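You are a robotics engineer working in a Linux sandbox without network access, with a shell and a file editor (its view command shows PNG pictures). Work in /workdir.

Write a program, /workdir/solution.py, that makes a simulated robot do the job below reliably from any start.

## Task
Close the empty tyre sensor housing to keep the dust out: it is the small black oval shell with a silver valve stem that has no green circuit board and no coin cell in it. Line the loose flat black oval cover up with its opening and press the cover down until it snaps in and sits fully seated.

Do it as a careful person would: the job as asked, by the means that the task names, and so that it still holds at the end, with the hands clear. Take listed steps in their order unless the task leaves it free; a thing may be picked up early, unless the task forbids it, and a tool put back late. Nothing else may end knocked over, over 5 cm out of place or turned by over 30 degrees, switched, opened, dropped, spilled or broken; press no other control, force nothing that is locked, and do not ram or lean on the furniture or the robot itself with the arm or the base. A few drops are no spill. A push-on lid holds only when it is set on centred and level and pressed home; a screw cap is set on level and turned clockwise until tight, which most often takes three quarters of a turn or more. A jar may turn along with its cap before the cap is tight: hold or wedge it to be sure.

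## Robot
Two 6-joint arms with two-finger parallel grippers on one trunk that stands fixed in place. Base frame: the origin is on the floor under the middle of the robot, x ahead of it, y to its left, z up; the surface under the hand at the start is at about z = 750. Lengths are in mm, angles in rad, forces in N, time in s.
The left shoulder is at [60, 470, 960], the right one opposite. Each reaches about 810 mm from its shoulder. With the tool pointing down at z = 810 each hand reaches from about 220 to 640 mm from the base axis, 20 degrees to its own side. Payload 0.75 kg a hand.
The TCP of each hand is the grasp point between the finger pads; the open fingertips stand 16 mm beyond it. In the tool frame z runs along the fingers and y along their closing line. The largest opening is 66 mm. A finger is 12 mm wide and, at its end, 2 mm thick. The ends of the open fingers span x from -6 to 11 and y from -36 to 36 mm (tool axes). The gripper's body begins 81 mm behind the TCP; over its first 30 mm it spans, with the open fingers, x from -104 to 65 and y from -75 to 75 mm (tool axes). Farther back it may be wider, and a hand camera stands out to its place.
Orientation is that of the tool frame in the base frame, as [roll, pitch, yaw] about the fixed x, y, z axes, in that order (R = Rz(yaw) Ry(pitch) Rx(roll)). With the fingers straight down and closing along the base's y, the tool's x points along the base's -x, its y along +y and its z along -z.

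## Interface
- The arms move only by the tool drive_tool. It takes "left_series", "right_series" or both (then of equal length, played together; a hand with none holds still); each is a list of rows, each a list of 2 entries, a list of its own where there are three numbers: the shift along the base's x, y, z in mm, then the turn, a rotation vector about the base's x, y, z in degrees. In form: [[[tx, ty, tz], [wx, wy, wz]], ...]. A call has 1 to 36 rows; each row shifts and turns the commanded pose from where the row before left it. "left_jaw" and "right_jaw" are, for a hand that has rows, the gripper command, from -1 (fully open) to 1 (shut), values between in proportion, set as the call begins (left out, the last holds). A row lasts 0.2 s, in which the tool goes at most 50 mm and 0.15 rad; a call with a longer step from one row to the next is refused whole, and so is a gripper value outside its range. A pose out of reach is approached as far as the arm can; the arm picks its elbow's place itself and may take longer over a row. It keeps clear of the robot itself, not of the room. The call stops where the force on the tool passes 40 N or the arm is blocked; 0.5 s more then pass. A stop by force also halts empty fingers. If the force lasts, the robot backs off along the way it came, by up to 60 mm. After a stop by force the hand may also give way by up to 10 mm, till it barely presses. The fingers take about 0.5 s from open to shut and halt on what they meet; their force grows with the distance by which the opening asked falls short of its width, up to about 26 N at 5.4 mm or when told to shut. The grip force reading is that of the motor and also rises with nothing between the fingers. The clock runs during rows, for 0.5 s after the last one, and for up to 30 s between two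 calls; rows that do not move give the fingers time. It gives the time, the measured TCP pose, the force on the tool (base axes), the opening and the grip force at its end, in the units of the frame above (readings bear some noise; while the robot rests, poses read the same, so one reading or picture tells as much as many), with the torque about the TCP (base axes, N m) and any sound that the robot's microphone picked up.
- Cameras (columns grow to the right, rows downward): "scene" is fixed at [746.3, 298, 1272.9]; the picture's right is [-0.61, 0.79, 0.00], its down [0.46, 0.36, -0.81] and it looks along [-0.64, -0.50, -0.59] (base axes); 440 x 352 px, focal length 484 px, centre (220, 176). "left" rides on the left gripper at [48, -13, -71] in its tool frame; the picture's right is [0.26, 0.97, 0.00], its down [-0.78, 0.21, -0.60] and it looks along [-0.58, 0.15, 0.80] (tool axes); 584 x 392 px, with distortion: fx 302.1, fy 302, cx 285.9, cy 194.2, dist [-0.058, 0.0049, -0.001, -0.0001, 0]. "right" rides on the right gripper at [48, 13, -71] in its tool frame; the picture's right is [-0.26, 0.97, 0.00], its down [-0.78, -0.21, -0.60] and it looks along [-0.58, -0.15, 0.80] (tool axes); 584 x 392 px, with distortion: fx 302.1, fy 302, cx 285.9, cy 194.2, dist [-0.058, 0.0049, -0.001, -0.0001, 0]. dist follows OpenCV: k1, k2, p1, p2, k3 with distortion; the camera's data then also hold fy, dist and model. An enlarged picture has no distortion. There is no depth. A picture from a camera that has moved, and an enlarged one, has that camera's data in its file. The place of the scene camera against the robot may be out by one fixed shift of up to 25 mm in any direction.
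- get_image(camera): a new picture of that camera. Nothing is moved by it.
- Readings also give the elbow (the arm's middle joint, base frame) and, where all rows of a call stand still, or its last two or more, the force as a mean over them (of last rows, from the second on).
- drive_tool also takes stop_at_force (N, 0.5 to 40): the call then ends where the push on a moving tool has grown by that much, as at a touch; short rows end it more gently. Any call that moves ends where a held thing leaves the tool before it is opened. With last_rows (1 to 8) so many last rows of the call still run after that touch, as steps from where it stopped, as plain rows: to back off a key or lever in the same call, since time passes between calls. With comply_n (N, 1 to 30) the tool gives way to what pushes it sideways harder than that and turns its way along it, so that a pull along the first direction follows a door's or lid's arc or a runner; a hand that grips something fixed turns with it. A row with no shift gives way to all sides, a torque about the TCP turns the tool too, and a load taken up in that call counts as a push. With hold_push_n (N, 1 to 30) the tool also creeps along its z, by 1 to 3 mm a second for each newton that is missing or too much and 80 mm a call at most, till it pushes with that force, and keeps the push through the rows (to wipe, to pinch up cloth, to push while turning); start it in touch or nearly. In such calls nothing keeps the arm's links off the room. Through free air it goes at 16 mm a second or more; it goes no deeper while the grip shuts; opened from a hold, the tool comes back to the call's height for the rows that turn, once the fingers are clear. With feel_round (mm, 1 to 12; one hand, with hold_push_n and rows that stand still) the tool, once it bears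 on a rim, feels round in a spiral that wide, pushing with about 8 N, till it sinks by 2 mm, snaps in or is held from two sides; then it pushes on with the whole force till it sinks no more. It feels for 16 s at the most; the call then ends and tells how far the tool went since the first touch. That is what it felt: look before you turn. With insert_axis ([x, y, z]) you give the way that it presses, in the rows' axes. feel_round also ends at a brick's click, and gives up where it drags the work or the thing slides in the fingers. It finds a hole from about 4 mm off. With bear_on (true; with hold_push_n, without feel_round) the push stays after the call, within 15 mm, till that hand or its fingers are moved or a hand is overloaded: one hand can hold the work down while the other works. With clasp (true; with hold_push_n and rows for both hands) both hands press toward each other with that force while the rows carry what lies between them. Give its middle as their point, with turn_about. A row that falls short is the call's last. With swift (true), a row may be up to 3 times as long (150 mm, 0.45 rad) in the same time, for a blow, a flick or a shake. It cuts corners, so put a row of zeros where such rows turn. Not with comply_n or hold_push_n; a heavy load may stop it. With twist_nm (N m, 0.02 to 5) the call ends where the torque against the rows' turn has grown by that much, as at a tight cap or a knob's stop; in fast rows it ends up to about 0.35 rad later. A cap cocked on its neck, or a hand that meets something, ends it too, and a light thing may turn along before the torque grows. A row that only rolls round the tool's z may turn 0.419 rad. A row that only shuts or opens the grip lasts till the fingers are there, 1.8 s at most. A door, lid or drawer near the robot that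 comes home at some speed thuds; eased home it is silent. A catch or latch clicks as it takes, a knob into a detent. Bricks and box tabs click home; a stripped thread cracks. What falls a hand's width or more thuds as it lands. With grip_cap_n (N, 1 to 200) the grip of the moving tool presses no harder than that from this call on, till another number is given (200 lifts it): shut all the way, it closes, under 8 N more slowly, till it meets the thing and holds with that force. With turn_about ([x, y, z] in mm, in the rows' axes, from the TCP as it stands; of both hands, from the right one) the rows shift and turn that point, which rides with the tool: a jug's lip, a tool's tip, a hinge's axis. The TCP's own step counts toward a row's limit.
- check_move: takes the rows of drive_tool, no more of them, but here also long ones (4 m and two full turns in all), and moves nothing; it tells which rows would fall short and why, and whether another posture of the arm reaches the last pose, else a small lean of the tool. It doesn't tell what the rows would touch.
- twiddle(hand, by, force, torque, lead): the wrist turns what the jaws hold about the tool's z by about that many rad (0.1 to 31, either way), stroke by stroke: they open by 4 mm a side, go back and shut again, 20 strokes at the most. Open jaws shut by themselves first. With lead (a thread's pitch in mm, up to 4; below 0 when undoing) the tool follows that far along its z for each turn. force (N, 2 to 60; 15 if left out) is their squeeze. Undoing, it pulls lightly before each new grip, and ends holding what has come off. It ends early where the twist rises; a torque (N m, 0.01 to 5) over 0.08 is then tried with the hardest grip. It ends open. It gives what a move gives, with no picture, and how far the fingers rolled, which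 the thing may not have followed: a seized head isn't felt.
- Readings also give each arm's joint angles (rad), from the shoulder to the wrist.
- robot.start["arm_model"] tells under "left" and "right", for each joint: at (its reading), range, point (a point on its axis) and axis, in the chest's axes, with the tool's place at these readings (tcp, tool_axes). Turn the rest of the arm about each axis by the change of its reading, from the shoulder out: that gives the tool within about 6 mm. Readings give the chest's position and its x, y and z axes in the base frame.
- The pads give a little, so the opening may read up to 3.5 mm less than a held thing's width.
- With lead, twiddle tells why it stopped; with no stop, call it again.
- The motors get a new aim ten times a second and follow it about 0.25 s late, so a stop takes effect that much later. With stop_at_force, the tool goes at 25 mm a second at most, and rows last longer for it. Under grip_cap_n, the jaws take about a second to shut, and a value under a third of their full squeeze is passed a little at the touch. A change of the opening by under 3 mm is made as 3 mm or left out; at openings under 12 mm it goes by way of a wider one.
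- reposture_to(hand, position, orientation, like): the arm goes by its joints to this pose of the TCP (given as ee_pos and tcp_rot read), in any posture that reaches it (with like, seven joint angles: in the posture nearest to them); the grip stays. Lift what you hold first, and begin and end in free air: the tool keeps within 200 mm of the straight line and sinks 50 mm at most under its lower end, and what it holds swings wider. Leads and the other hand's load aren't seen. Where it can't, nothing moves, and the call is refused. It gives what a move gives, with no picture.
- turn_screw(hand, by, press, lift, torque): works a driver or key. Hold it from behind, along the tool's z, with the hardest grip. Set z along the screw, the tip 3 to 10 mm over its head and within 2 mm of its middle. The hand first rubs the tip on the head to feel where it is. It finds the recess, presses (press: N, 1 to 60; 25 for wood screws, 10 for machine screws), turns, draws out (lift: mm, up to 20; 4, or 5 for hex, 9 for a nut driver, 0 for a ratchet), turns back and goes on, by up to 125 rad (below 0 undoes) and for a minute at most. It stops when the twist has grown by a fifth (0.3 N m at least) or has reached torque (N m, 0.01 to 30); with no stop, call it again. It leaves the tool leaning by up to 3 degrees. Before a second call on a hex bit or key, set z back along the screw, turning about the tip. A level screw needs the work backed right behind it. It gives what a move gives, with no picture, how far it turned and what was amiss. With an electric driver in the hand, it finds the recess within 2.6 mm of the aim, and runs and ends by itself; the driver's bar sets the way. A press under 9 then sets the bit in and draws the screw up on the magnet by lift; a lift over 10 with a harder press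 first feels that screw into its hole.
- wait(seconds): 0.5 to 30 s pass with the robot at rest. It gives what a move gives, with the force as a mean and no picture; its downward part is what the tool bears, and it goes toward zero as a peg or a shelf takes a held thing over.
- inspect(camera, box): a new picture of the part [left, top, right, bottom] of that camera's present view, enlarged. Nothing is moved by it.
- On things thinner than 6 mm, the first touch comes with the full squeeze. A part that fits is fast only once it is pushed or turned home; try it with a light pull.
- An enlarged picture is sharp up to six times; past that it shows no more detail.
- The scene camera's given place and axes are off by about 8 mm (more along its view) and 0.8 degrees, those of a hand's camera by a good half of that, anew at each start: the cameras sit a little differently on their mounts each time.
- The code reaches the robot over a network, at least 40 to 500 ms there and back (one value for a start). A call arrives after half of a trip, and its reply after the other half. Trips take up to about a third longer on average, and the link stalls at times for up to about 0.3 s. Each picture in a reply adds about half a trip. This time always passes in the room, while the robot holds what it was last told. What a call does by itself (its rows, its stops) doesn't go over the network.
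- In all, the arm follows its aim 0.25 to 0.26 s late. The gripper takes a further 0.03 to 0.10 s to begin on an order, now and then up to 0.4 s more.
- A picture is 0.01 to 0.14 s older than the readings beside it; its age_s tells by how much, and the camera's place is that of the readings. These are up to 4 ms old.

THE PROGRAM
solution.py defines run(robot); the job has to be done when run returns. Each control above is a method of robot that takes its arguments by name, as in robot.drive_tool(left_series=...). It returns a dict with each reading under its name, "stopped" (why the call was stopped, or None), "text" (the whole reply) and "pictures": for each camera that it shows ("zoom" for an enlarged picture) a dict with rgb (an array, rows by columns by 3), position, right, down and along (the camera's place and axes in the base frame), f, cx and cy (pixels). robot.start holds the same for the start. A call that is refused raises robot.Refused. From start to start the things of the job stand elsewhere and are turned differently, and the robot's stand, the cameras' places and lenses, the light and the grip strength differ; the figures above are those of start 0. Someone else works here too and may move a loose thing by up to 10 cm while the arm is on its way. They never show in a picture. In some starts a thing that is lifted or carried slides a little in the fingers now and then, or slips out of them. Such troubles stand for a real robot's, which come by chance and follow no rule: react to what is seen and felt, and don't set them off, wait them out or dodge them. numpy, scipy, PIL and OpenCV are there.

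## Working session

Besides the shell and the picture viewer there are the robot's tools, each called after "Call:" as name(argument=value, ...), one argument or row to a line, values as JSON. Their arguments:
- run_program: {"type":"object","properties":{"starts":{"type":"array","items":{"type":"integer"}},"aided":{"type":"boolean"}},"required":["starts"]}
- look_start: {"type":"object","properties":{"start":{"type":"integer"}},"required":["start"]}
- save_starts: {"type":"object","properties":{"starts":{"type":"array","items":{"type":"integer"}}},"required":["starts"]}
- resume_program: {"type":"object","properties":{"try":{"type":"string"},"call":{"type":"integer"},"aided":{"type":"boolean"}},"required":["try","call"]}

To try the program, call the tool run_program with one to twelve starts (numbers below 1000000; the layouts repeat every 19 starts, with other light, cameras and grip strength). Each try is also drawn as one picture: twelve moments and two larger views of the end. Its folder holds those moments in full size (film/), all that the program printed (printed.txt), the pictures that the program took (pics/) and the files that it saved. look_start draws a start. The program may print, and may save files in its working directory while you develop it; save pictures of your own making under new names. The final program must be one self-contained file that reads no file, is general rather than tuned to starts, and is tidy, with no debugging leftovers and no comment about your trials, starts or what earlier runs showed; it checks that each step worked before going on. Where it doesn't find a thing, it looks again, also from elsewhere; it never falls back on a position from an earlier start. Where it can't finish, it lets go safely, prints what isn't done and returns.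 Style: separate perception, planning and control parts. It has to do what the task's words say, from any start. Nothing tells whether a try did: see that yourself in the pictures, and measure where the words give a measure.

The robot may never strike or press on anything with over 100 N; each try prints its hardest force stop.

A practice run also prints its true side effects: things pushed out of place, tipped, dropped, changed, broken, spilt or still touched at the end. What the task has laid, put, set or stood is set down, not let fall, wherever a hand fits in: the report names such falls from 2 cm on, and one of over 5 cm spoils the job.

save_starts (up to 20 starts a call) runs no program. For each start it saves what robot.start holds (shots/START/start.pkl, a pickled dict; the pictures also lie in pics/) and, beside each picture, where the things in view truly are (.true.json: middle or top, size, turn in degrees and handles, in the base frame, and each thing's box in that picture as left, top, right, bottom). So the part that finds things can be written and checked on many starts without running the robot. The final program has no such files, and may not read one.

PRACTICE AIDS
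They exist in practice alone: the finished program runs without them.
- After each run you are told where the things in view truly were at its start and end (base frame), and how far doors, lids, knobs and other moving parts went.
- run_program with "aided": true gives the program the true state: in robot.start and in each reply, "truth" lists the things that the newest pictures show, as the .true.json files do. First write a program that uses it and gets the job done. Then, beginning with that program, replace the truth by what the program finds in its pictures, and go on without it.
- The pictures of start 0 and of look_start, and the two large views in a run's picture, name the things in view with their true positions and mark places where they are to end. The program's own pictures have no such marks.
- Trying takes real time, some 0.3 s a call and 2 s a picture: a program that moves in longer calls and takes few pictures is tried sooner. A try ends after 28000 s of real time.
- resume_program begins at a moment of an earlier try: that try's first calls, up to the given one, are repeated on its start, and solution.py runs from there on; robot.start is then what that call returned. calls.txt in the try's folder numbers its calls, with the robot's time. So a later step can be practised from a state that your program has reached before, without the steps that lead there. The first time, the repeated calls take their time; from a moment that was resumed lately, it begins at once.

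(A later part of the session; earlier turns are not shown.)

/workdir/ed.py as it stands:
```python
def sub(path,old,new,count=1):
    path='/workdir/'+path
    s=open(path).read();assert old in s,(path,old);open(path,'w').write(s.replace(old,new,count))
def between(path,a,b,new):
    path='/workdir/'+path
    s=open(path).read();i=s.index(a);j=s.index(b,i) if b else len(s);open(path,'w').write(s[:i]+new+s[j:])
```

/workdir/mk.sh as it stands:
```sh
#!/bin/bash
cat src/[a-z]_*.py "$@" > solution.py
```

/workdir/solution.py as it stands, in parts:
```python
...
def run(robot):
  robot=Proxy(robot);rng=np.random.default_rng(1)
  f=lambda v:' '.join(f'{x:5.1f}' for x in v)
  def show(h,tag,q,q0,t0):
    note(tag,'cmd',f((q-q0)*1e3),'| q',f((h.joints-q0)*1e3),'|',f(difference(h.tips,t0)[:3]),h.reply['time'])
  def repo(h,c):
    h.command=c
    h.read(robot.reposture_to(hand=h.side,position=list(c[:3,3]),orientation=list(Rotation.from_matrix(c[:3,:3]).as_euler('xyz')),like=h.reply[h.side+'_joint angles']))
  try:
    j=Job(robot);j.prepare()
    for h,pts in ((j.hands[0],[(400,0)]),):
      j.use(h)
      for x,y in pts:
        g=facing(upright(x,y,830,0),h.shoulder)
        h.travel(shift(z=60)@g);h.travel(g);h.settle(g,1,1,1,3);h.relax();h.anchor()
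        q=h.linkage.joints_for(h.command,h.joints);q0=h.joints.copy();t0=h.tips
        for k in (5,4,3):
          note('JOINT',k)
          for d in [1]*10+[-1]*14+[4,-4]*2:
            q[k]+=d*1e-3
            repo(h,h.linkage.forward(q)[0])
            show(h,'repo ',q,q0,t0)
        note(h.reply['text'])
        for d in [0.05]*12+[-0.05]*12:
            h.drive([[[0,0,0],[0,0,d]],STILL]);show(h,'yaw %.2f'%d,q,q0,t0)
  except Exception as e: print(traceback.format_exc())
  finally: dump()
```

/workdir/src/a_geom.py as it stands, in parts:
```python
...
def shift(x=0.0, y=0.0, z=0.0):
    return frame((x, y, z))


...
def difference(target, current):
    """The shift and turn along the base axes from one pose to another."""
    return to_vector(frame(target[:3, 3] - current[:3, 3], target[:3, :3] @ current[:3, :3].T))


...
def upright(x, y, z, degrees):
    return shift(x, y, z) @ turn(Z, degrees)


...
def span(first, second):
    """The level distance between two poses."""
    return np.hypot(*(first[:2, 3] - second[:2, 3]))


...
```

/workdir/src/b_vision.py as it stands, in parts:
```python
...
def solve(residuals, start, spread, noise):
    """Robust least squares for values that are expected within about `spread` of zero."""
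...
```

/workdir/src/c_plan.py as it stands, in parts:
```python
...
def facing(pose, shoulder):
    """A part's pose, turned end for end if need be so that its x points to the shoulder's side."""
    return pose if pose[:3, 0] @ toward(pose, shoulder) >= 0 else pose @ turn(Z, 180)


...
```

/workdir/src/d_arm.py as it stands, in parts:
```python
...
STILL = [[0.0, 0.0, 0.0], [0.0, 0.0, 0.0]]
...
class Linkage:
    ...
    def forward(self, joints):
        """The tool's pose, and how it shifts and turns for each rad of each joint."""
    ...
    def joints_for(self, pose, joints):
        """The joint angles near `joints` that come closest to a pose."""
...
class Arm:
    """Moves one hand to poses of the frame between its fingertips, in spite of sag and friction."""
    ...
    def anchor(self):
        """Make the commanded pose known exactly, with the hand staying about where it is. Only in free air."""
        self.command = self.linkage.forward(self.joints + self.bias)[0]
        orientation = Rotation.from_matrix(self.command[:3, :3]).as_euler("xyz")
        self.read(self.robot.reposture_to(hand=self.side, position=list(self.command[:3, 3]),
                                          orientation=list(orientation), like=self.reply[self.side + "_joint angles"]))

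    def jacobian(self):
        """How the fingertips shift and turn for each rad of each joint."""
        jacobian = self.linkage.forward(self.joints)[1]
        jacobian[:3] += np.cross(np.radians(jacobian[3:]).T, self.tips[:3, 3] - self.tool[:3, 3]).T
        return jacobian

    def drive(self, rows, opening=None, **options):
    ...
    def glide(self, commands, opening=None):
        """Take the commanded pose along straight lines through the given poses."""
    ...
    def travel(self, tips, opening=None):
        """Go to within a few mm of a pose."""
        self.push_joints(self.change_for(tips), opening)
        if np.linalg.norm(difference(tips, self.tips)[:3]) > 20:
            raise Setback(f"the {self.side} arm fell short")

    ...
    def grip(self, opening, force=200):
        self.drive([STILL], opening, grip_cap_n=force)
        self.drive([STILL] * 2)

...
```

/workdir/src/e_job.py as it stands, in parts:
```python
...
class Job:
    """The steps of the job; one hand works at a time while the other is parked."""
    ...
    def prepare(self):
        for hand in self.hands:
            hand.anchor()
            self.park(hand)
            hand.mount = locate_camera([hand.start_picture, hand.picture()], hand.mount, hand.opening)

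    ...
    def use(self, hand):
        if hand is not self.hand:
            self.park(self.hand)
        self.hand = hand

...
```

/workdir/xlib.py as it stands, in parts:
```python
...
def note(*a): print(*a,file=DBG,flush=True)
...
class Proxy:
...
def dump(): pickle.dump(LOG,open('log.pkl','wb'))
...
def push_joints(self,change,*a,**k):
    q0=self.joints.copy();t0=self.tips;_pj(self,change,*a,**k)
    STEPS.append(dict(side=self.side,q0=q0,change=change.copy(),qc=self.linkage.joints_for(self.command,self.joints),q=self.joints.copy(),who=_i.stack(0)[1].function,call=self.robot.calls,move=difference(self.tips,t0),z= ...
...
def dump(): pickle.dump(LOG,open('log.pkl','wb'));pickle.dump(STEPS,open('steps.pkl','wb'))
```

```bash
cd /workdir && grep -v truth runs/035_start22/dbg.txt | cut -c1-140 | awk '!/^(left|right|chest|time)/' | head -150
```

```text
    travel l [250. 380. 950.] 180 err [ 0.5 -0.3  5.8 -0.7 -1.5  0. ]
    travel r [ 250. -380.  950.] 180 err [ 0.7  0.4  6.1  0.5 -1.   0. ]
    travel l [400.   0. 890.] 180 err [ 3.   0.7 -8.2  0.2 -0.1 -0.3]
    travel l [400.   0. 830.] 180 err [-2.5  2.2 -7.7  0.8  1.   0.1]
    settle False [-1.23  2.15 -2.39  0.49  0.11 -0.09]
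JOINT 5
repo  cmd   2.1 -30.5 -16.5   0.6   8.6   6.1 | q   0.1  -0.4   0.8   0.0  -0.4   0.1 |  -0.1   0.0   0.0 20.9
repo  cmd   2.1 -30.5 -16.5   0.6   8.6   7.1 | q   0.3  -0.9   1.7   0.0  -0.8   0.3 |  -0.2   0.0   0.0 21.8
repo  cmd   2.1 -30.5 -16.5   0.6   8.6   8.1 | q   0.4  -1.3   2.5   0.0  -1.2   0.4 |  -0.3   0.0   0.0 22.7
repo  cmd   2.1 -30.5 -16.5   0.6   8.6   9.1 | q   0.4  -1.3   2.5   0.0  -1.2   0.4 |  -0.3   0.0   0.0 23.6
repo  cmd   2.1 -30.5 -16.5   0.6   8.6  10.1 | q   0.8  -2.3 -14.6   0.7  12.5   7.0 |   0.1  -1.3   5.7 24.5
repo  cmd   2.1 -30.5 -16.5   0.6   8.6  11.1 | q   1.0  -2.9 -14.7   0.7  13.2   9.1 |   0.0  -1.3   6.1 25.4
repo  cmd   2.1 -30.5 -16.5   0.6   8.6  12.1 | q   0.9  -3.6 -13.9   1.3  12.3   8.0 |   0.0  -1.4   6.3 26.4
repo  cmd   2.1 -30.5 -16.5   0.6   8.6  13.1 | q   0.8  -4.4 -13.2   1.9  11.5   6.8 |   0.0  -1.5   6.5 27.2
repo  cmd   2.1 -30.5 -16.5   0.6   8.6  14.1 | q   0.7  -3.4 -15.5   1.9  12.8   6.8 |   0.1  -1.6   6.6 28.2
repo  cmd   2.1 -30.5 -16.5   0.6   8.6  15.1 | q   1.1  -1.0 -20.8   1.9  15.7   7.2 |   0.1  -2.0   6.8 29.1
repo  cmd   2.1 -30.5 -16.5   0.6   8.6  14.1 | q   1.4  -0.8 -21.1   1.9  15.9   7.5 |   0.0  -2.1   6.8 30.0
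repo  cmd   2.1 -30.5 -16.5   0.6   8.6  13.1 | q   1.4  -0.8 -21.1   1.9  15.9   7.5 |   0.0  -2.1   6.8 30.9
repo  cmd   2.1 -30.5 -16.5   0.6   8.6  12.1 | q   1.4  -0.8 -21.1   1.9  15.9   7.5 |   0.0  -2.1   6.8 31.8
repo  cmd   2.1 -30.5 -16.5   0.6   8.6  11.1 | q   1.3   1.3 -25.3   2.1  19.3   8.4 |   0.0  -2.1   6.8 32.7
repo  cmd   2.1 -30.5 -16.5   0.6   8.6  10.1 | q   1.3   1.3 -25.3   2.1  19.3   8.4 |   0.0  -2.1   6.8 33.6
repo  cmd   2.1 -30.5 -16.5   0.6   8.6   9.1 | q   1.3   1.3 -25.5   2.1  19.6   8.4 |   0.0  -2.1   6.9 34.5
repo  cmd   2.1 -30.5 -16.5   0.6   8.6   8.1 | q   1.2  -3.1 -10.0  -0.9   7.5   7.5 |   0.3  -1.3   4.8 35.5
repo  cmd   2.1 -30.5 -16.5   0.6   8.6   7.1 | q   1.2  -3.0  -9.5  -0.9   6.9   7.5 |   0.3  -1.3   4.6 36.4
repo  cmd   2.1 -30.5 -16.5   0.6   8.6   6.1 | q   1.4  -3.4  -8.7  -0.9   6.5   7.6 |   0.2  -1.3   4.6 37.3
repo  cmd   2.1 -30.5 -16.5   0.6   8.6   5.1 | q   1.5  -3.8  -7.6  -0.9   5.8   7.8 |   0.1  -1.3   4.5 38.2
repo  cmd   2.1 -30.5 -16.5   0.6   8.6   4.1 | q   1.7  -4.3  -6.7  -0.9   5.4   7.9 |  -0.0  -1.3   4.5 39.1
repo  cmd   2.1 -30.5 -16.5   0.6   8.6   3.1 | q   1.8  -4.6  -5.7  -0.9   4.7   8.1 |  -0.1  -1.3   4.4 40.0
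repo  cmd   2.1 -30.5 -16.5   0.6   8.6   2.1 | q   2.0  -0.8 -13.5   0.2  10.7   1.0 |  -0.4  -1.5   4.5 40.9
repo  cmd   2.1 -30.5 -16.5   0.6   8.6   1.1 | q   1.6  -2.2 -11.0   1.4   8.0   0.5 |  -0.3  -1.7   4.6 41.8
repo  cmd   2.1 -30.5 -16.5   0.6   8.6   5.1 | q   1.6  -2.3 -11.3   1.4   8.3   0.5 |  -0.3  -1.7   4.7 42.7
repo  cmd   2.1 -30.5 -16.5   0.6   8.6   1.1 | q   1.5  -1.3 -13.8   1.4   9.9   0.4 |  -0.2  -1.8   4.9 43.6
repo  cmd   2.1 -30.5 -16.5   0.6   8.6   5.1 | q   1.5  -1.4 -14.0   1.4  10.2   0.4 |  -0.2  -1.8   5.0 44.5
repo  cmd   2.1 -30.5 -16.5   0.6   8.6   1.1 | q   1.6  -3.2  -8.8   1.4   6.8   0.5 |  -0.4  -1.6   4.5 45.4
JOINT 4
repo  cmd   2.1 -30.5 -16.5   0.6   9.6   1.1 | q   1.6  -3.2  -8.5   1.4   6.5   0.5 |  -0.4  -1.6   4.4 46.4
repo  cmd   2.1 -30.5 -16.5   0.6  10.6   1.1 | q   2.1  -1.7 -11.0   0.2   9.1   1.1 |  -0.5  -1.4   4.3 47.3
repo  cmd   2.1 -30.5 -16.5   0.6  11.6   1.1 | q   2.1  -1.7 -11.0   0.2   9.1   1.1 |  -0.5  -1.4   4.3 48.2
repo  cmd   2.1 -30.5 -16.5   0.6  12.6   1.1 | q   1.7  -4.2  -0.5   1.2   3.1   0.6 |  -1.0  -0.7   2.6 49.1
repo  cmd   2.1 -30.5 -16.5   0.6  13.6   1.1 | q   1.7  -4.4  -1.2  -1.6   4.4   0.8 |  -0.6  -0.3   2.9 50.0
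repo  cmd   2.1 -30.5 -16.5   0.6  14.6   1.1 | q   1.7  -5.3   1.3  -1.6   2.8   0.9 |  -0.7  -0.2   2.7 50.9
repo  cmd   2.1 -30.5 -16.5   0.6  15.6   1.1 | q   2.3  -3.3  -2.5  -2.8   6.3   1.5 |  -0.8  -0.2   2.7 51.8
repo  cmd   2.1 -30.5 -16.5   0.6  16.6   1.1 | q   1.9  -4.2  -8.8   0.5  17.4   0.9 |  -1.6   0.2   5.1 52.7
repo  cmd   2.1 -30.5 -16.5   0.6  17.6   1.1 | q   2.0  -3.8 -10.9   0.5  19.1   1.0 |  -1.6   0.1   5.5 53.6
repo  cmd   2.1 -30.5 -16.5   0.6  18.6   1.1 | q   1.9  -4.8 -10.0   1.2  18.2   0.8 |  -1.6  -0.1   5.8 54.5
repo  cmd   2.1 -30.5 -16.5   0.6  17.6   1.1 | q   2.0  -4.3 -11.6   1.2  19.3   0.9 |  -1.6  -0.2   6.0 55.5
repo  cmd   2.1 -30.5 -16.5   0.6  16.6   1.1 | q   1.9  -4.0 -13.0   1.2  20.3   0.8 |  -1.5  -0.2   6.2 56.4
repo  cmd   2.1 -30.5 -16.5   0.6  15.6   1.1 | q   2.0  -3.4 -14.4   1.2  21.2   0.9 |  -1.5  -0.3   6.3 57.3
repo  cmd   2.1 -30.5 -16.5   0.6  14.6   1.1 | q   1.8  -3.4 -14.7  -1.9  20.7   0.9 |  -0.8   0.1   6.4 58.2
repo  cmd   2.1 -30.5 -16.5   0.6  13.6   1.1 | q   1.9  -2.9 -16.1  -1.9  21.6   1.0 |  -0.8  -0.0   6.5 59.1
repo  cmd   2.1 -30.5 -16.5   0.6  12.6   1.1 | q   1.9  -2.9 -16.1  -1.9  21.6  -1.0 |  -0.8  -0.0   6.5 60.0
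repo  cmd   2.1 -30.5 -16.5   0.6  11.6   1.1 | q   2.2  -2.3 -17.2  -0.0  19.5  -0.8 |  -0.9  -0.9   6.5 60.9
repo  cmd   2.1 -30.5 -16.5   0.6  10.6   1.1 | q   2.2  -2.4 -17.5  -0.0  19.8   1.2 |  -0.9  -0.9   6.6 61.8
repo  cmd   2.1 -30.5 -16.5   0.6   9.6   1.1 | q   1.7  -3.8 -15.0   1.2  17.2   0.7 |  -0.8  -1.0   6.7 62.7
repo  cmd   2.1 -30.5 -16.5   0.6   8.6   1.1 | q   2.2  -4.6 -13.8  -0.4  15.6   1.3 |  -0.7  -1.1   6.8 63.6
repo  cmd   2.1 -30.5 -16.5   0.6   7.6   1.1 | q   2.3  -4.1 -15.5  -0.4  16.7   1.4 |  -0.7  -1.2   7.0 64.5
repo  cmd   2.1 -30.5 -16.5   0.6   6.6   1.1 | q   2.2  -2.7 -19.1   2.1  12.2   1.0 |  -0.0  -2.8   7.3 65.5
repo  cmd   2.1 -30.5 -16.5   0.6   5.6   1.1 | q   2.2  -2.6 -18.9   2.1  11.9   1.0 |  -0.0  -2.8   7.2 66.4
repo  cmd   2.1 -30.5 -16.5   0.6   4.6   1.1 | q   2.0  -3.2 -17.5   2.1  11.0   0.9 |  -0.0  -2.7   7.1 67.3
repo  cmd   2.1 -30.5 -16.5   0.6   8.6   1.1 | q   2.0  -3.1 -17.0   2.1  10.5   0.9 |  -0.0  -2.7   6.9 68.2
repo  cmd   2.1 -30.5 -16.5   0.6   4.6   1.1 | q   1.9  -3.7 -15.6   2.1   9.6   0.8 |  -0.0  -2.6   6.8 69.1
repo  cmd   2.1 -30.5 -16.5   0.6   8.6   1.1 | q   2.1  -4.1 -14.7   2.1   9.2   0.9 |  -0.1  -2.6   6.8 70.0
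repo  cmd   2.1 -30.5 -16.5   0.6   4.6   1.1 | q   2.0  -4.7 -13.5   2.1   8.6   0.8 |  -0.1  -2.5   6.8 70.9
JOINT 3
repo  cmd   2.1 -30.5 -16.5   1.6   4.6   1.1 | q   1.9  -5.3 -12.1   2.1   7.7   0.7 |  -0.1  -2.4   6.7 71.8
repo  cmd   2.1 -30.5 -16.5   2.6   4.6   1.1 | q   1.9  -5.3 -12.1   2.1   7.7   0.7 |  -0.1  -2.4   6.7 72.7
repo  cmd   2.1 -30.5 -16.5   3.6   4.6   1.1 | q   1.7  -5.1 -14.3   2.5   7.6   0.5 |   0.2  -2.9   7.3 73.6
repo  cmd   2.1 -30.5 -16.5   4.6   4.6   1.1 | q   1.6  -4.7 -15.4   2.5   8.4   0.4 |   0.3  -2.9   7.4 74.5
repo  cmd   2.1 -30.5 -16.5   5.6   4.6   1.1 | q   1.7  -4.1 -16.4   2.5   8.6   0.5 |   0.3  -3.0   7.3 75.4
repo  cmd   2.1 -30.5 -16.5   6.6   4.6   1.1 | q   1.7  -4.1 -16.4   2.5   8.6   0.5 |   0.3  -3.0   7.3 76.3
repo  cmd   2.1 -30.5 -16.5   7.6   4.6   1.1 | q   1.7  -4.1 -16.6   2.5   8.9   0.5 |   0.3  -3.0   7.4 77.3
repo  cmd   2.1 -30.5 -16.5   8.6   4.6   1.1 | q   1.9  -4.0 -17.0   2.5   9.1   0.8 |   0.2  -3.1   7.4 78.2
repo  cmd   2.1 -30.5 -16.5   9.6   4.6   1.1 | q   2.0  -3.4 -18.4   2.5  10.0   0.9 |   0.2  -3.2   7.5 79.1
repo  cmd   2.1 -30.5 -16.5  10.6   4.6   1.1 | q   2.2  -2.9 -20.1   5.5  12.1   0.8 |  -0.5  -3.5   7.7 80.0
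repo  cmd   2.1 -30.5 -16.5   9.6   4.6   1.1 | q   1.8  -4.8 -16.7   6.7   9.0   0.4 |  -0.5  -3.6   7.8 80.9
repo  cmd   2.1 -30.5 -16.5   8.6   4.6   1.1 | q   1.9  -4.2 -18.4   6.7  10.2   0.5 |  -0.5  -3.7   8.0 81.8
repo  cmd   2.1 -30.5 -16.5   7.6   4.6   1.1 | q   2.2  -4.1 -18.9   5.9  10.0   0.8 |  -0.4  -3.8   8.1 82.7
repo  cmd   2.1 -30.5 -16.5   6.6   4.6   1.1 | q   2.3  -3.6 -20.4   5.9  10.9   0.9 |  -0.4  -3.9   8.2 83.6
repo  cmd   2.1 -30.5 -16.5   5.6   4.6   1.1 | q   2.4  -4.0 -19.5   5.9  10.4   1.0 |  -0.5  -3.9   8.2 84.5
repo  cmd   2.1 -30.5 -16.5   4.6   4.6   1.1 | q   2.0  -3.7 -19.8   6.7  11.0   0.6 |  -0.5  -3.8   8.1 85.4
repo  cmd   2.1 -30.5 -16.5   3.6   4.6   1.1 | q   2.2  -3.2 -22.0   6.7  12.8   0.7 |  -0.5  -3.9   8.5 86.3
repo  cmd   2.1 -30.5 -16.5   2.6   4.6   1.1 | q   2.0  -3.9 -21.0   5.9  11.9   0.6 |  -0.3  -3.8   8.6 87.3
repo  cmd   2.1 -30.5 -16.5   1.6   4.6   1.1 | q   1.9  -3.6 -22.4   5.9  12.9   0.5 |  -0.2  -3.8   8.8 88.2
repo  cmd   2.1 -30.5 -16.5   0.6   4.6   1.1 | q   1.9  -2.5 -24.7   5.9  14.2   0.5 |  -0.1  -3.9   8.9 89.1
repo  cmd   2.1 -30.5 -16.5  -0.4   4.6   1.1 | q   1.9  -2.6 -25.0   5.9  14.5   0.5 |  -0.1  -3.9   9.0 90.0
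repo  cmd   2.1 -30.5 -16.5  -1.4   4.6   1.1 | q   1.1  -4.8 -20.7   5.9  12.4  -0.3 |   0.1  -3.4   9.0 90.9
repo  cmd   2.1 -30.5 -16.5  -2.4   4.6   1.1 | q   1.0  -4.4 -21.8   5.9  13.1  -0.4 |   0.2  -3.4   9.1 91.8
repo  cmd   2.1 -30.5 -16.5  -3.4   4.6   1.1 | q   0.8  -3.9 -23.0   5.9  13.9  -0.6 |   0.3  -3.4   9.2 92.7
repo  cmd   2.1 -30.5 -16.5   0.6   4.6   1.1 | q   0.8  -4.0 -23.2   5.9  14.1  -0.6 |   0.3  -3.4   9.3 93.6
repo  cmd   2.1 -30.5 -16.5  -3.4   4.6   1.1 | q   1.2  -3.8 -20.2   3.3  12.8  -0.0 |   0.4  -2.9   8.3 94.5
repo  cmd   2.1 -30.5 -16.5   0.6   4.6   1.1 | q   2.0  -4.3  -5.3  -0.7   0.4   1.1 |   0.2  -2.0   4.1 95.4
repo  cmd   2.1 -30.5 -16.5  -3.4   4.6   1.1 | q   1.9  -3.9  -6.4  -0.7   1.1   0.9 |   0.3  -2.0   4.2 96.3
yaw 0.05 cmd   2.1 -30.5 -16.5  -3.4   4.6   1.1 | q   2.0  -3.4  -7.8  -0.7   1.9   1.0 |   0.3  -2.1   4.3 97.5
yaw 0.05 cmd   2.1 -30.5 -16.5  -3.4   4.6   1.1 | q   1.8  -3.0  -8.9  -0.7   2.6   0.9 |   0.4  -2.1   4.4 98.6
yaw 0.05 cmd   2.1 -30.5 -16.5  -3.4   4.6   1.1 | q   1.4  -5.4  -4.4   0.5  -1.0   0.4 |   0.4  -2.1   4.5 99.7
yaw 0.05 cmd   2.1 -30.5 -16.5  -3.4   4.6   1.1 | q   1.4  -5.5  -4.6   0.5  -0.7   0.4 |   0.4  -2.1   4.6 100.8
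yaw 0.05 cmd   2.1 -30.5 -16.5  -3.4   4.6   1.1 | q   1.6  -4.4  -7.4   0.5   1.0   0.6 |   0.4  -2.3   4.8 101.9
yaw 0.05 cmd   2.1 -30.5 -16.5  -3.4   4.6   1.1 | q   1.5  -5.7  -5.5  -3.2   0.3   5.9 |   1.0  -1.7   5.0 103.0
yaw 0.05 cmd   2.1 -30.5 -16.5  -3.4   4.6   1.1 | q   1.6  -5.2  -6.9  -3.2   1.1   6.0 |   1.0  -1.8   5.1 104.1
yaw 0.05 cmd   2.1 -30.5 -16.5  -3.4   4.6   1.1 | q   1.6  -7.1  -2.2  -3.2  -1.7   7.1 |   0.8  -1.6   4.8 105.2
yaw 0.05 cmd   2.1 -30.5 -16.5  -3.4   4.6   1.1 | q   2.2  -5.1  -5.8  -4.4   1.5   7.7 |   0.7  -1.6   4.7 106.3
yaw 0.05 cmd   2.1 -30.5 -16.5  -3.4   4.6   1.1 | q   2.1  -5.6  -4.4  -4.4   0.7   6.6 |   0.7  -1.5   4.6 107.4
yaw 0.05 cmd   2.1 -30.5 -16.5  -3.4   4.6   1.1 | q   2.2  -6.0  -3.6  -4.4   0.3   6.7 |   0.6  -1.5   4.6 108.5
yaw 0.05 cmd   2.1 -30.5 -16.5  -3.4   4.6   1.1 | q   2.2  -6.0  -3.3  -4.4  -0.0   6.7 |   0.6  -1.5   4.5 109.6
yaw -0.05 cmd   2.1 -30.5 -16.5  -3.4   4.6   1.1 | q   2.4  -6.5  -2.7  -4.4  -0.2   6.9 |   0.5  -1.5   4.6 110.8
yaw -0.05 cmd   2.1 -30.5 -16.5  -3.4   4.6   1.1 | q   2.3  -5.4  -4.7  -4.4   0.8   6.8 |   0.6  -1.6   4.6 111.8
yaw -0.05 cmd   2.1 -30.5 -16.5  -3.4   4.6   1.1 | q   2.4  -4.9  -6.1  -4.4   1.7   6.9 |   0.6  -1.7   4.7 113.0
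yaw -0.05 cmd   2.1 -30.5 -16.5  -3.4   4.6   1.1 | q   2.0  -7.3  -1.7  -3.2  -1.9   6.4 |   0.6  -1.7   4.8 114.1
yaw -0.05 cmd   2.1 -30.5 -16.5  -3.4   4.6   1.1 | q   2.0  -6.4  -4.1  -3.2  -0.4   6.4 |   0.7  -1.8   5.0 115.2
yaw -0.05 cmd   2.1 -30.5 -16.5  -3.4   4.6   1.1 | q   2.5  -8.2  -1.0  -4.8  -2.9   7.1 |   0.8  -1.8   5.0 116.3
yaw -0.05 cmd   2.1 -30.5 -16.5  -3.4   4.6   1.1 | q   2.4  -6.4  -2.5  -4.4  -0.4   6.9 |   0.5  -1.5   4.5 117.4
yaw -0.05 cmd   2.1 -30.5 -16.5  -3.4   4.6   1.1 | q   2.3  -5.3  -4.3  -4.4   0.3   6.8 |   0.6  -1.6   4.4 118.5
yaw -0.05 cmd   2.1 -30.5 -16.5  -3.4   4.6   1.1 | q   2.3  -5.4  -4.5  -4.4   0.6   6.8 |   0.6  -1.6   4.5 119.6
yaw -0.05 cmd   2.1 -30.5 -16.5  -3.4   4.6   1.1 | q   2.4  -4.9  -6.1  -4.4   1.7   6.9 |   0.6  -1.7   4.7 120.7
yaw -0.05 cmd   2.1 -30.5 -16.5  -3.4   4.6   1.1 | q   2.4  -4.0  -8.6  -4.4   3.2   6.9 |   0.7  -1.8   4.9 121.8
yaw -0.05 cmd   2.1 -30.5 -16.5  -3.4   4.6   1.1 | q   2.5  -7.0  -2.3  -3.1  -1.7  -2.3 |   0.4  -1.9   4.8 122.9
```

```bash
cd /workdir && cp -r src old/src4 && python3 - <<'E'
from ed import *
between('src/d_arm.py','    def nudge(self, tips):','    def grip(self','''    def nudge(self, error):
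        """Shift the joints' commands by part of a small error; the sticky shoulder is left where it is."""
        weights = np.array([10, 10, 3, 2.6, 2.6, 9])
        slope = self.jacobian() * weights[:, None] * [1, 0, 1, 1, 1, 1]
        change = np.linalg.solve(slope.T @ slope + 1e4 * np.eye(6), slope.T @ (weights * error))
        self.glide([self.linkage.forward(self.linkage.joints_for(self.command, self.joints) + 0.6 * change)[0]])

    def settle(self, tips, sideways, height, degrees, tries=25):
        """Nudge until the pose is met within the given tolerances; tells whether it was."""
        for attempt in range(tries + 1):
            error = difference(tips, self.tips)
            if np.hypot(*error[:2]) < sideways and abs(error[2]) < height and abs(error[5]) < degrees:
                return True
            if attempt < tries:
                self.nudge(error)
        return False

    def relax(self):
        """Take the lead off the joints, so that they don't creep on."""
        self.push_joints(np.zeros(6))

''')
E
cat > x4.py <<'E'
_n=Arm.nudge
def nudge(self,error):
    _n(self,error);note('      from',error,'lead',((self.linkage.joints_for(self.command,self.joints)-self.joints)*1e3).round())
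Arm.nudge=nudge
def run(robot):
  robot=Proxy(robot);rng=np.random.default_rng(1)
  try:
    j=Job(robot);j.prepare()
    for h,pts in ((j.hands[0],[(350,70),(400,-5)]),(j.hands[1],[(367,-40),(420,-10)])):
      j.use(h)
      for x,y in pts:
        g=facing(upright(x,y,830,0),h.shoulder)
        note('POSE',span(g,h.shoulder))
        h.travel(shift(z=60)@g);h.travel(shift(z=15)@g);h.travel(shift(z=5)@g);h.relax()
        for k in range(4):
            h.settle(g@shift(*rng.uniform(-2,2,3)),.35,2,.25)
  except Exception as e: print(traceback.format_exc())
  finally: dump()
E
./mk.sh xlib.py x4.py
```

```text
(no output)
```

Call:
run_program(
  starts=[22],
  aided=true,
)

```text
start 22: the program ran to its end; ended at 273 s after 234 calls; force stops 0; side effects: none; picture: runs/036_start22/film.png
truly, at the start (base frame, mm): empty sensor housing middle [376.0, -116.0, 763.0], turned 152.0 degrees; sensor cover middle [400.0, 100.0, 751.0], turned -90.0 degrees; spares box lid middle [620.0, 176.0, 898.0], turned to -0.0 degrees (shut 0.0, open 150.0); valve nut middle [367.0, -126.0, 764.0], turned to 0.0 degrees (shut 0.0, open 720.0); spares box middle [622.0, 184.0, 825.0], turned -21.0 degrees; thread spool middle [664.0, 168.0, 774.0], turned -90.0 degrees; nail brush middle [490.0, 430.0, 767.0], turned -115.0 degrees; zip bag flap middle [626.0, -56.0, 752.0], turned to -0.0 degrees (shut 0.0, open 120.0); zip bag middle [637.0, -70.0, 753.0], turned -90.0 degrees; old coin cell middle [600.0, -156.0, 753.0], turned -77.0 degrees; old coin cell middle [696.0, -13.0, 755.0], turned -83.0 degrees; new coin cell middle [649.0, -85.0, 753.0], turned 28.0 degrees; sensor board middle [606.0, -181.0, 753.0], turned -77.0 degrees; open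 tyre sensor middle [716.0, -24.0, 763.0], turned -83.0 degrees; sensor board middle [699.0, -38.0, 755.0], turned -83.0 degrees; valve nut middle [730.0, -28.0, 765.0], turned to 0.0 degrees (shut 0.0, open 720.0)
truly, at the end (base frame, mm): empty sensor housing middle [376.0, -116.0, 763.0], turned 152.0 degrees; sensor cover middle [400.0, 100.0, 751.0], turned -90.0 degrees; valve nut middle [367.0, -126.0, 764.0], turned to 0.0 degrees (shut 0.0, open 720.0); zip bag flap middle [626.0, -56.0, 752.0], turned to -0.0 degrees (shut 0.0, open 120.0); zip bag middle [637.0, -70.0, 753.0], turned -90.0 degrees; new coin cell middle [649.0, -85.0, 753.0], turned 28.0 degrees; spares box lid middle [620.0, 176.0, 898.0], turned to -0.0 degrees (shut 0.0, open 150.0); spares box middle [622.0, 184.0, 825.0], turned -21.0 degrees; lamp switch middle [283.0, 586.0, 786.0], slid to 12.0 (shut 0.0, open 12.0); old coin cell middle [696.0, -13.0, 755.0], turned -83.0 degrees; sensor board middle [699.0, -38.0, 755.0], turned -83.0 degrees; open tyre sensor middle [716.0, -24.0, 763.0], turned -83.0 degrees; zip bag flap middle [666.0, -157.0, 752.0], turned to -0.0 degrees (shut 0.0, open 120.0); new coin cell middle [684.0, -137.0, 755.0], turned -66.0 degrees; zip bag middle [699.0, -123.0, 755.0], turned -90.0 degrees; valve nut middle [730.0, -28.0, 765.0], turned to 0.0 degrees (shut 0.0, open 720.0)
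truly, parts that move: spares box lid turns from 0 (shut) to 150 (open) degrees: -0 at the start, -0 to -0 on the way, -0 at the end; valve nut turns from 0 (shut) to 720 (open) degrees: 0 at the start, 0 to 0 on the way, 0 at the end; zip bag flap turns from 0 (shut) to 120 (open) degrees: -0 at the start, -0 to -0 on the way, -0 at the end; valve nut turns from 0 (shut) to 720 (open) degrees: 0 at the start, 0 to 0 on the way, 0 at the end; valve nut turns from 0 (shut) to 720 (open) degrees: 0 at the start, 0 to 0 on the way, 0 at the end; zip bag flap turns from 0 (shut) to 120 (open) degrees: -0 at the start, -0 to -0 on the way, -0 at the end; zip bag flap turns from 0 (shut) to 120 (open) degrees: -0 at the start, -0 to -0 on the way, -0 at the end; lamp switch slides from 0 (shut) to 12 (open) mm: 12 at the start, 12 to 12 on the way, 12 at the end
```

```bash
cd /workdir && grep -v truth runs/036_start22/dbg.txt | cut -c1-110 | head -170
```

```text
    travel l [250. 380. 950.] 180 err [ 0.5 -0.3  5.8 -0.7 -1.5  0. ]
    travel r [ 250. -380.  950.] 180 err [ 0.8  0.8  6.1  0.5 -1.   0. ]
POSE 493.98590119557053
    travel l [350.  70. 890.] 180 err [ 0.7 -0.9 -4.2  0.5 -0.1  0. ]
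    travel l [350.  70. 845.] 180 err [-1.4  1.  -1.1  0.1  0.4 -0.1]
    travel l [350.  70. 835.] 180 err [-1.1  0.5 -2.   0.1  0.4 -0.1]
      from [ 0.63 -2.24 -5.45 -0.09 -0.29  0.09] lead [  1. -25.   4.  -1.  -5.   3.]
      from [-1.53  0.59 -4.2   0.66  0.29 -0.02] lead [  2. -25.   6.  -1.  -7.   3.]
      from [-1.36  0.2  -2.59  0.72  0.4  -0.03] lead [  3. -25.   5.  -0.  -7.   4.]
      from [-0.86 -0.83 -0.59  0.61  0.4  -0.03] lead [  3. -25.   3.  -0.  -7.   3.]
      from [ 0.04 -0.63 -0.29  0.61  0.4  -0.03] lead [  2. -25.   3.  -0.  -9.   2.]
      from [ 0.54 -0.33 -0.19  0.61  0.4  -0.03] lead [  3. -25.  -4.   1.  -0.   3.]
      from [ 0.19 -0.8   1.73  0.72  0.57  0.03] lead [  1. -24.  -9.   3.   6.   1.]
      from [ 0.46 -0.6   1.74  0.72  0.69  0.03] lead [  1. -24. -12.   0.   4.  -0.]
      from [ 1.54 -0.82  1.61  0.61  0.4  -0.09] lead [  0. -24.  -8.  -1.  -1.  -1.]
      from [ 0.94  0.09 -0.69  0.66  0.4  -0.09] lead [ -0. -24.  -6.   2.  -3.  -2.]
    settle True [ 0.18 -0.04 -0.76  0.61  0.63  0.04]
      from [-1.57  2.52  0.35  0.61  0.63  0.04] lead [ -1. -25.  -5.  -1.   3.  -2.]
      from [-1.01  2.94  0.33  0.66  0.4  -0.03] lead [ -1. -25.  -5.  -1.   5.  -1.]
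      from [-0.34  1.54  0.31  0.32  0.17  0.03] lead [ -2. -24.  -7.  -2.  10.  -1.]
      from [-0.24  1.44  0.31  0.32  0.17  0.03] lead [ -3. -24.  -7.  -1.   4.  -4.]
      from [ 1.14 -0.4   0.18 -0.21 -0.11 -0.03] lead [ -4. -25.  -4.  -1.  -3.  -5.]
      from [ 1.05 -0.43 -0.32 -0.32 -0.17 -0.03] lead [ -4. -23.  -7.  -1.  -3.  -5.]
      from [ 0.84 -0.6  -0.52 -0.21 -0.11 -0.03] lead [ -3. -24.  -4.   2.  -7.  -3.]
      from [-0.41 -0.71 -0.6  -0.21  0.06  0.09] lead [ -1. -24.  -1.   2.  -8.  -1.]
      from [-1.43 -0.27 -0.8  -0.03  0.11  0.09] lead [  1. -23.  -1.   2.  -4.   2.]
      from [-1.84  0.1  -0.79  0.21  0.17  0.09] lead [  1. -23.  -3.   4.  -1.   3.]
      from [-1.24 -0.43  0.21  0.09  0.17  0.09] lead [  2. -23.  -4.   5.   1.   4.]
      from [-1.14 -0.53  0.31  0.09  0.17  0.09] lead [  3. -23.  -5.   2.   3.   0.]
      from [-0.5  -0.16  0.49  0.21  0.   -0.32] lead [  4. -23.  -7.   1.   6.  -2.]
      from [-0.3  -0.16  0.59  0.21  0.   -0.32] lead [  1. -22.  -8.   2.   7.  -2.]
      from [1.09 0.47 0.4  0.09 0.06 0.03] lead [ -0. -23.  -9.   1.   7.  -2.]
      from [1.09 0.57 0.3  0.09 0.06 0.09] lead [ -2. -22. -10.   1.   8.  -2.]
      from [1.19 0.47 0.3  0.09 0.06 0.09] lead [ -3. -21. -11.   2.   8.  -1.]
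      from [1.07 0.36 0.1  0.09 0.11 0.21] lead [ -3. -21. -12.   2.   8.   1.]
      from [ 0.47 -0.14 -0.1   0.09  0.11  0.21] lead [ -0. -21. -11.  -2.   5.   5.]
      from [ 0.04 -0.49 -0.32  0.21 -0.11  0.03] lead [  1. -22.  -8.  -4.   2.   6.]
      from [-0.26 -0.29 -0.32  0.21 -0.11  0.03] lead [  2. -22.  -7.  -5.  -0.   8.]
      from [-0.36 -0.29 -0.52  0.21 -0.11  0.03] lead [  3. -22.  -5.  -6.  -2.  10.]
      from [-0.46 -0.19 -0.62  0.21 -0.11  0.03] lead [  4. -22.  -3.  -7.  -5.  12.]
      from [-0.56 -0.19 -0.82  0.21 -0.11  0.03] lead [  5. -21.  -3.  -6.  -5.   4.]
      from [-0.8  -0.34 -0.81  0.21  0.   -0.49] lead [  4. -22.  -0.  -5.  -8.  -1.]
    settle False [-0.31  0.02 -0.7   0.09  0.06 -0.43]
      from [ 0.17 -0.37 -0.2   0.09  0.06 -0.43] lead [  1. -22.  -7.  -0.   2.  -5.]
      from [ 0.34  0.33  1.35  0.21  0.52 -0.09] lead [  0. -22. -10.   1.   7.  -5.]
      from [0.35 0.32 1.35 0.21 0.52 0.03] lead [ -1. -21. -12.   3.  11.  -5.]
      from [0.35 0.31 1.25 0.21 0.52 0.09] lead [ -1. -22. -10.  -0.   2.  -2.]
      from [ 1.59 -0.48 -0.   -0.09  0.    0.21] lead [ -2. -22. -10.  -1.  -1.  -0.]
      from [ 1.39 -0.36 -0.2  -0.02  0.    0.21] lead [ -1. -23.  -6.  -2.  -6.   6.]
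      from [ 0.09 -0.24 -0.7   0.09 -0.    0.32] lead [ -1. -21.  -7.   1.  -2.   1.]
      from [-0.79  0.05 -0.77  0.26  0.29 -0.09] lead [ -0. -21.  -5.   2.  -3.   0.]
      from [-0.79  0.05 -0.77  0.26  0.29 -0.09] lead [  0. -21.  -3.   2.  -5.  -0.]
      from [-0.89  0.15 -0.77  0.26  0.29 -0.09] lead [  1. -21.  -2.  -1.  -3.  -2.]
      from [-0.58  1.02 -0.68  0.49  0.23 -0.2 ] lead [  1. -21.  -2.  -2.  -1.  -2.]
      from [-0.28  0.69 -0.18  0.43  0.23 -0.09] lead [  2. -20.  -9.  -4.   5.  -0.]
      from [ 0.26 -0.41  0.91  0.43  0.11 -0.09] lead [  2. -20. -10.  -3.   6.  -1.]
      from [ 0.04 -0.74  1.01  0.32  0.17 -0.09] lead [  2. -21. -12.  -0.   7.  -1.]
      from [-0.09 -0.79  1.13  0.21  0.29  0.09] lead [  2. -21. -14.   1.   9.   0.]
      from [-0.09 -0.69  0.93  0.21  0.29  0.09] lead [  2. -21. -15.  -1.   8.   2.]
      from [ 0.46 -0.59  0.81  0.21  0.11  0.09] lead [  2. -20. -18.  -1.   9.   3.]
      from [ 0.66 -0.79  0.61  0.21  0.11  0.09] lead [  2. -20. -16.  -3.   5.   4.]
      from [ 0.79 -0.49 -0.    0.21 -0.    0.09] lead [  2. -19. -13.   1.   1.   4.]
      from [-0.49 -0.19 -1.47  0.21  0.29  0.09] lead [  0. -20.  -8.   3.  -2.   2.]
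      from [-0.42  1.04 -1.56  0.32  0.4   0.09] lead [ -0. -19.  -6.   3.   0.   3.]
      from [-0.75  1.39 -1.65  0.49  0.52  0.09] lead [ -1. -20. -10.   2.   3.   3.]
      from [0.61 0.27 0.43 0.38 0.29 0.03] lead [ -1. -20. -10.   1.   4.   3.]
      from [0.73 0.27 0.52 0.38 0.23 0.03] lead [ -2. -20. -12.   0.   5.   3.]
      from [0.73 0.17 0.52 0.38 0.23 0.03] lead [ -1. -20. -13.  -0.   6.   2.]
    settle True [ 0.32 -0.12  0.52  0.38  0.23 -0.09]
      from [ 3.53 -1.5   0.47  0.38  0.23 -0.09] lead [ -3. -19. -15.   2.   0.  -1.]
      from [ 2.68 -1.92  0.39  0.32  0.4  -0.09] lead [ -0. -20. -13.  -1.  -0.   4.]
      from [ 0.43 -0.68 -0.29  0.84  0.57  0.04] lead [ -1. -19. -14.  -0.  -0.   4.]
      from [ 0.2  -0.57 -0.38  0.89  0.69  0.04] lead [ -0. -19. -12.  -0.  -4.   4.]
      from [-0.   -0.37 -0.58  0.89  0.69  0.04] lead [ -0. -20.  -8.   0.  -8.   5.]
    settle True [-0.2  -0.07 -1.08  0.89  0.69  0.04]
POSE 584.0683783428101
    travel l [400.  -5. 890.] 180 err [ 0.5  1.1  0.2 -0.1 -0.2 -0.1]
    travel l [400.  -5. 845.] 180 err [-1.1  1.7 -8.7  1.1  0.8  0.4]
    travel l [400.  -5. 835.] 180 err [-1.1  1.3 -7.1  0.4  0.4  0.1]
      from [ 0.48 -1.1  -5.39 -0.21 -0.   -0.09] lead [  0. -27.  -8.   0.   1.  -2.]
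      from [ 1.11 -1.27  2.1  -0.09 -0.11 -0.09] lead [ -1. -28.  -4.   2.  -4.  -4.]
      from [ 0.55 -0.34 -0.18  0.03  0.11 -0.09] lead [ -1. -28.  -3.   1.  -5.  -5.]
      from [ 0.45 -0.22 -0.48  0.09  0.11 -0.09] lead [ -1. -28.   0.   2.  -9.  -5.]
    settle True [ 0.25 -0.22 -0.78  0.09  0.11 -0.09]
      from [-0.25  2.4  -0.38  0.09  0.11 -0.09] lead [ -2. -28.   2.   1.  -5.  -8.]
      from [-0.25  2.4  -0.48  0.09  0.11 -0.09] lead [ -3. -28.  -8.   4.   4.  -3.]
      from [ 0.29  0.64  2.81 -0.32  0.    0.32] lead [ -3. -26. -10.   1.   0.   2.]
      from [ 1.3  -0.08  0.57 -0.38 -0.4   0.38] lead [ -3. -28.  -0.  -1.  -5.   3.]
      from [-0.03  0.72 -2.02 -0.09 -0.29  0.21] lead [ -2. -29.   7.  -2. -10.   6.]
      from [-0.43  0.62 -2.32 -0.09 -0.29  0.21] lead [ -1. -27.   8.  -1.  -9.   4.]
      from [-1.18  0.35 -2.3  -0.09 -0.11 -0.09] lead [ -0. -25.   2.  -1.  -5.   4.]
      from [-0.77 -0.38 -0.4  -0.21 -0.17 -0.09] lead [  0. -27.   6.   0.  -9.   3.]
      from [-0.77 -0.52 -0.1  -0.32 -0.17 -0.09] lead [  1. -27.   5.  -1.  -8.  -1.]
      from [-0.55 -0.38 -0.01 -0.26 -0.23 -0.32] lead [  2. -29.  -0.  -1.  -5.  -3.]
      from [ 0.2  -1.04  2.97 -0.49 -0.4  -0.32] lead [  1. -28.  -8.   2.  -0.  -6.]
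      from [ 0.25 -1.09  2.99 -0.61 -0.23 -0.2 ] lead [  1. -28. -13.   1.   4.  -0.]
      from [ 0.47 -0.69  2.78 -0.49 -0.29  0.21] lead [  0. -28.   2.   2.  -7.   1.]
      from [-0.3   0.89 -3.29 -0.21 -0.06  0.21] lead [  0. -27.  -5.   2.  -3.   3.]
      from [ 0.35 -0.16 -0.01 -0.38 -0.23  0.21] lead [ -1. -28. -14.   1.   2.   4.]
      from [ 1.3  -0.49  2.97 -0.49 -0.4   0.21] lead [ -2. -26. -23.   1.  10.   1.]
      from [ 0.97 -0.02  2.98 -0.32 -0.29 -0.02] lead [ -2. -26. -28.   1.  14.   1.]
      from [ 0.87 -0.02  2.88 -0.32 -0.29 -0.02] lead [ -2. -28. -11.  -0.   5.   0.]
      from [-0.28  1.36 -2.8  -0.02 -0.11 -0.03] lead [ -2. -26. -20.  -0.  11.  -0.]
    settle True [-0.27  0.02 -0.   -0.21 -0.17 -0.09]
      from [ 0.73 -0.5   1.38 -0.21 -0.17 -0.09] lead [ -2. -27.  -4.   2.  -1.  -1.]
      from [-0.45  0.33 -3.29 -0.09  0.11 -0.03] lead [ -2. -27.   3.   3.  -7.  -1.]
      from [-0.55  0.33 -3.39 -0.09  0.11 -0.03] lead [ -1. -29.   2.   1.  -8.  -2.]
      from [ 0.45 -0.3  -0.12 -0.21 -0.23 -0.09] lead [ -1. -30.   5.   0. -11.  -3.]
      from [ 0.35 -0.2  -0.22 -0.21 -0.23 -0.09] lead [ -1. -29.   3.  -2. -11.  -3.]
    settle True [ 0.15 -0.07 -0.42 -0.09 -0.23 -0.09]
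      from [-0.16 -0.96  0.5  -0.09 -0.23 -0.09] lead [ -1. -25.  -5.   3.  -2.  -4.]
      from [-1.19 -0.74  0.74 -0.02  0.23 -0.09] lead [ -0. -25.  -7.   5.   0.  -3.]
      from [-0.99 -0.65  0.74 -0.02  0.23  0.03] lead [  1. -26.  -6.   2.  -0.  -3.]
      from [-0.52 -0.31  0.62  0.09  0.   -0.09] lead [  2. -25. -10.   2.   2.  -1.]
      from [-0.42 -0.42  0.62  0.09 -0.    0.03] lead [  2. -27.  -7.   3.   0.  -1.]
      from [-0.22 -0.45  0.72 -0.03  0.    0.03] lead [  2. -28.  -5.   2.  -4.  -1.]
      from [ 0.21 -0.46  0.21 -0.09 -0.11 -0.02] lead [  2. -26.  -7.  -0.  -3.  -1.]
      from [ 0.53 -0.13  0.01  0.03 -0.17 -0.02] lead [  2. -27.  -6.  -1.  -5.  -1.]
      from [ 0.53 -0.03 -0.09  0.03 -0.17 -0.02] lead [  2. -26.  -7.  -2.  -4.  -2.]
      from [ 0.61  0.07 -0.09  0.03 -0.11 -0.02] lead [  1. -28.  -3.   0.  -8.  -3.]
    settle True [ 0.08 -0.16 -0.18 -0.09 -0.   -0.02]
    travel l [401.  -5. 860.] -180 err [ 0.2  0.5 -1.4 -0.   0.   0. ]
    travel l [250. 380. 950.] 180 err [ 1.7 -1.6  6.5 -0.9 -1.9 -0. ]
POSE 528.0728299960149
    travel r [367. -40. 890.] 180 err [ 2.8 -1.3 -5.2 -0.2  0.  -0. ]
    travel r [367. -40. 845.] 180 err [-2.2  0.9  0.3 -0.1  0.3  0.1]
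    travel r [367. -40. 835.] 180 err [-1.  -0.1 -1.3 -0.1  0.4  0.1]
      from [-0.43  0.22 -3.17  0.38 -0.4  -0.09] lead [  1. -24.   5.   1. -10.   6.]
      from [-2.05 -0.85 -3.04  0.09  0.   -0.21] lead [  1. -24.  -1.   1.  -4.   3.]
      from [-0.6   0.45  0.75  0.21 -0.17  0.09] lead [  2. -24.  -4.   1.  -1.   3.]
      from [-0.5   0.55  0.85  0.21 -0.17  0.09] lead [  3. -23.  -7.   1.   1.   1.]
      from [-0.3   0.54  0.95  0.21 -0.17  0.21] lead [  3. -23.  -9.   0.   4.  -1.]
      from [-0.2   0.54  0.95  0.21 -0.17  0.21] lead [  1. -23. -10.   0.   1.  -1.]
      from [ 1.33  0.31  0.84  0.38 -0.29 -0.03] lead [  0. -23. -11.  -0.   0.  -1.]
      from [ 1.43  0.11  0.64  0.38 -0.29 -0.03] lead [ -1. -23. -12.  -1.   0.  -2.]
      from [ 1.33 -0.01  0.54  0.32 -0.29  0.02] lead [ -2. -23. -11.  -1.  -1.  -4.]
      from [ 0.9  -0.74 -0.35  0.21 -0.17  0.02] lead [ -2. -23. -10.  -2.  -2.  -4.]
      from [ 0.3  -0.34 -0.45  0.21 -0.17  0.02] lead [ -2. -23.  -8.  -2.  -3.  -4.]
      from [ 0.2  -0.34 -0.55  0.21 -0.17  0.02] lead [ -0. -22.  -7.  -5.  -4.  -1.]
      from [-0.48  0.03 -0.96  0.09 -0.23 -0.03] lead [  0. -22.  -5.  -0.  -2.  -3.]
      from [-1.58 -0.18 -0.72  0.09  0.11  0.03] lead [  1. -23.  -4.   1.   0.  -2.]
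      from [-1.68 -0.29 -0.22  0.03  0.11  0.03] lead [  2. -22.  -7.  -0.   4.  -2.]
      from [-0.75 -0.19  0.36  0.03 -0.    0.03] lead [  2. -22. -13.  -1.   9.  -1.]
      from [-0.21  0.62  1.45  0.09 -0.11  0.02] lead [  3. -22. -14.   0.  10.  -1.]
      from [-0.11  0.76  1.45  0.21 -0.11  0.02] lead [  4. -23. -16.  -1.  12.  -0.]
      from [ 0.02  0.76  1.54  0.21 -0.23  0.02] lead [  4. -21. -22.  -2.  13.   1.]
      from [ 0.63  1.18  0.94  0.26 -0.29 -0.03] lead [  4. -22. -15.  -2.   6.   1.]
    settle True [ 0.02  0.16 -0.96  0.21 -0.23 -0.03]
      from [ 2.76  2.42  0.76  0.21 -0.23 -0.03] lead [  3. -22.  -8.  -4.  -4.   1.]
      from [ 1.72  0.73 -1.73 -0.09 -0.11  0.02] lead [  0. -23.  -4.   2.  -1.  -3.]
      from [-0.08 -1.78 -1.66 -0.49  0.63 -0.04] lead [ -1. -21.  -9.  -0.   6.  -4.]
      from [ 0.85 -1.31 -0.17 -0.61  0.52 -0.04] lead [ -3. -22.  -8.   1.   5.  -5.]
      from [ 0.85 -1.08  0.03 -0.49  0.52 -0.04] lead [ -2. -23. -11.  -1.   6.  -3.]
      from [ 0.61  0.36  1.31 -0.38  0.29 -0.03] lead [ -2. -22. -14.  -1.   9.  -3.]
      from [ 0.51  0.46  1.31 -0.38  0.29 -0.03] lead [ -2. -22. -16.  -1.  11.  -3.]
      from [ 0.51  0.46  1.21 -0.38  0.29 -0.03] lead [ -1. -22. -20.  -1.  12.  -1.]
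      from [-0.09  1.06  1.01 -0.38  0.29 -0.03] lead [  0. -21. -22.  -0.  12.  -0.]
      from [-0.09  1.16  0.51 -0.38  0.29 -0.03] lead [  0. -19. -15.   0.   6.  -1.]
      from [-0.72  0.12 -2.28 -0.49  0.4   0.03] lead [  1. -20. -10.   1.  -1.  -1.]
      from [-0.82  0.02 -2.38 -0.49  0.4   0.03] lead [  2. -20.  -5.  -0.  -5.   1.]
      from [-1.02 -0.32 -2.38 -0.61  0.4   0.03] lead [  3. -22.  -2.   1.  -2.   1.]
      from [-1.25 -0.62 -0.57 -0.66  0.52 -0.04] lead [  3. -22.  -3.   1.   0.   2.]
      from [-1.05 -0.52 -0.37 -0.66  0.52 -0.04] lead [  3. -21.  -9.   2.   5.   3.]
      from [-0.22  0.72  1.42 -0.49  0.4  -0.04] lead [  2. -22. -11.   2.   8.   3.]
      from [ 0.38  0.13  1.52 -0.49  0.4  -0.09] lead [  2. -22. -14.   2.  12.   3.]
      from [ 0.48  0.03  1.42 -0.49  0.4  -0.09] lead [  1. -20. -20.   1.  18.   4.]
      from [ 0.58 -0.    1.42 -0.61  0.4  -0.09] lead [  1. -20. -20.  -2.  10.   4.]
      from [ 1.89  0.87  0.58 -0.32  0.    0.02] lead [ -0. -20. -18.  -2.   3.   2.]
      from [ 1.99  0.8  -0.32 -0.21  0.    0.02] lead [ -1. -20. -11.   2.   2.   2.]
      from [-0.88 -1.1  -2.36 -0.61  0.63 -0.09] lead [ -1. -21.  -4.   1.  -2.   0.]
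```

```bash
cd /workdir && cat > x6.py <<'E'
def run(robot):
  robot=Proxy(robot);rng=np.random.default_rng(1)
  f=lambda v:' '.join(f'{x:5.1f}' for x in v)
  try:
    j=Job(robot);j.prepare()
    h=j.hands[0]
    g=facing(upright(400,0,830,0),h.shoulder)
    for opt in (dict(comply_n=30),dict(stop_at_force=40),dict(twist_nm=5)):
        h.travel(shift(z=30)@g);h.anchor();h.travel(shift(z=10)@g);h.travel(g);h.relax()
        q=h.linkage.joints_for(h.command,h.joints);q0=h.joints.copy();t0=h.tips
        note('MODE',opt)
        for k in (4,5):
          for d in [1.5]*7+[-1.5]*11:
            q[k]+=d*1e-3
            c=h.linkage.forward(q)[0];st=difference(c,h.command);h.command=c
            try: h.drive([[list(st[:3]),list(st[3:])],STILL],**opt)
            except Exception as e: note(repr(e));break
            note(k,'cmd',f((q-q0)*1e3),'| q',f((h.joints-q0)*1e3),'|',f(difference(h.tips,t0)[:3]),h.reply['time'])
  except Exception as e: print(traceback.format_exc())
  finally: dump()
E
./mk.sh xlib.py x6.py
```

```text
(no output)
```

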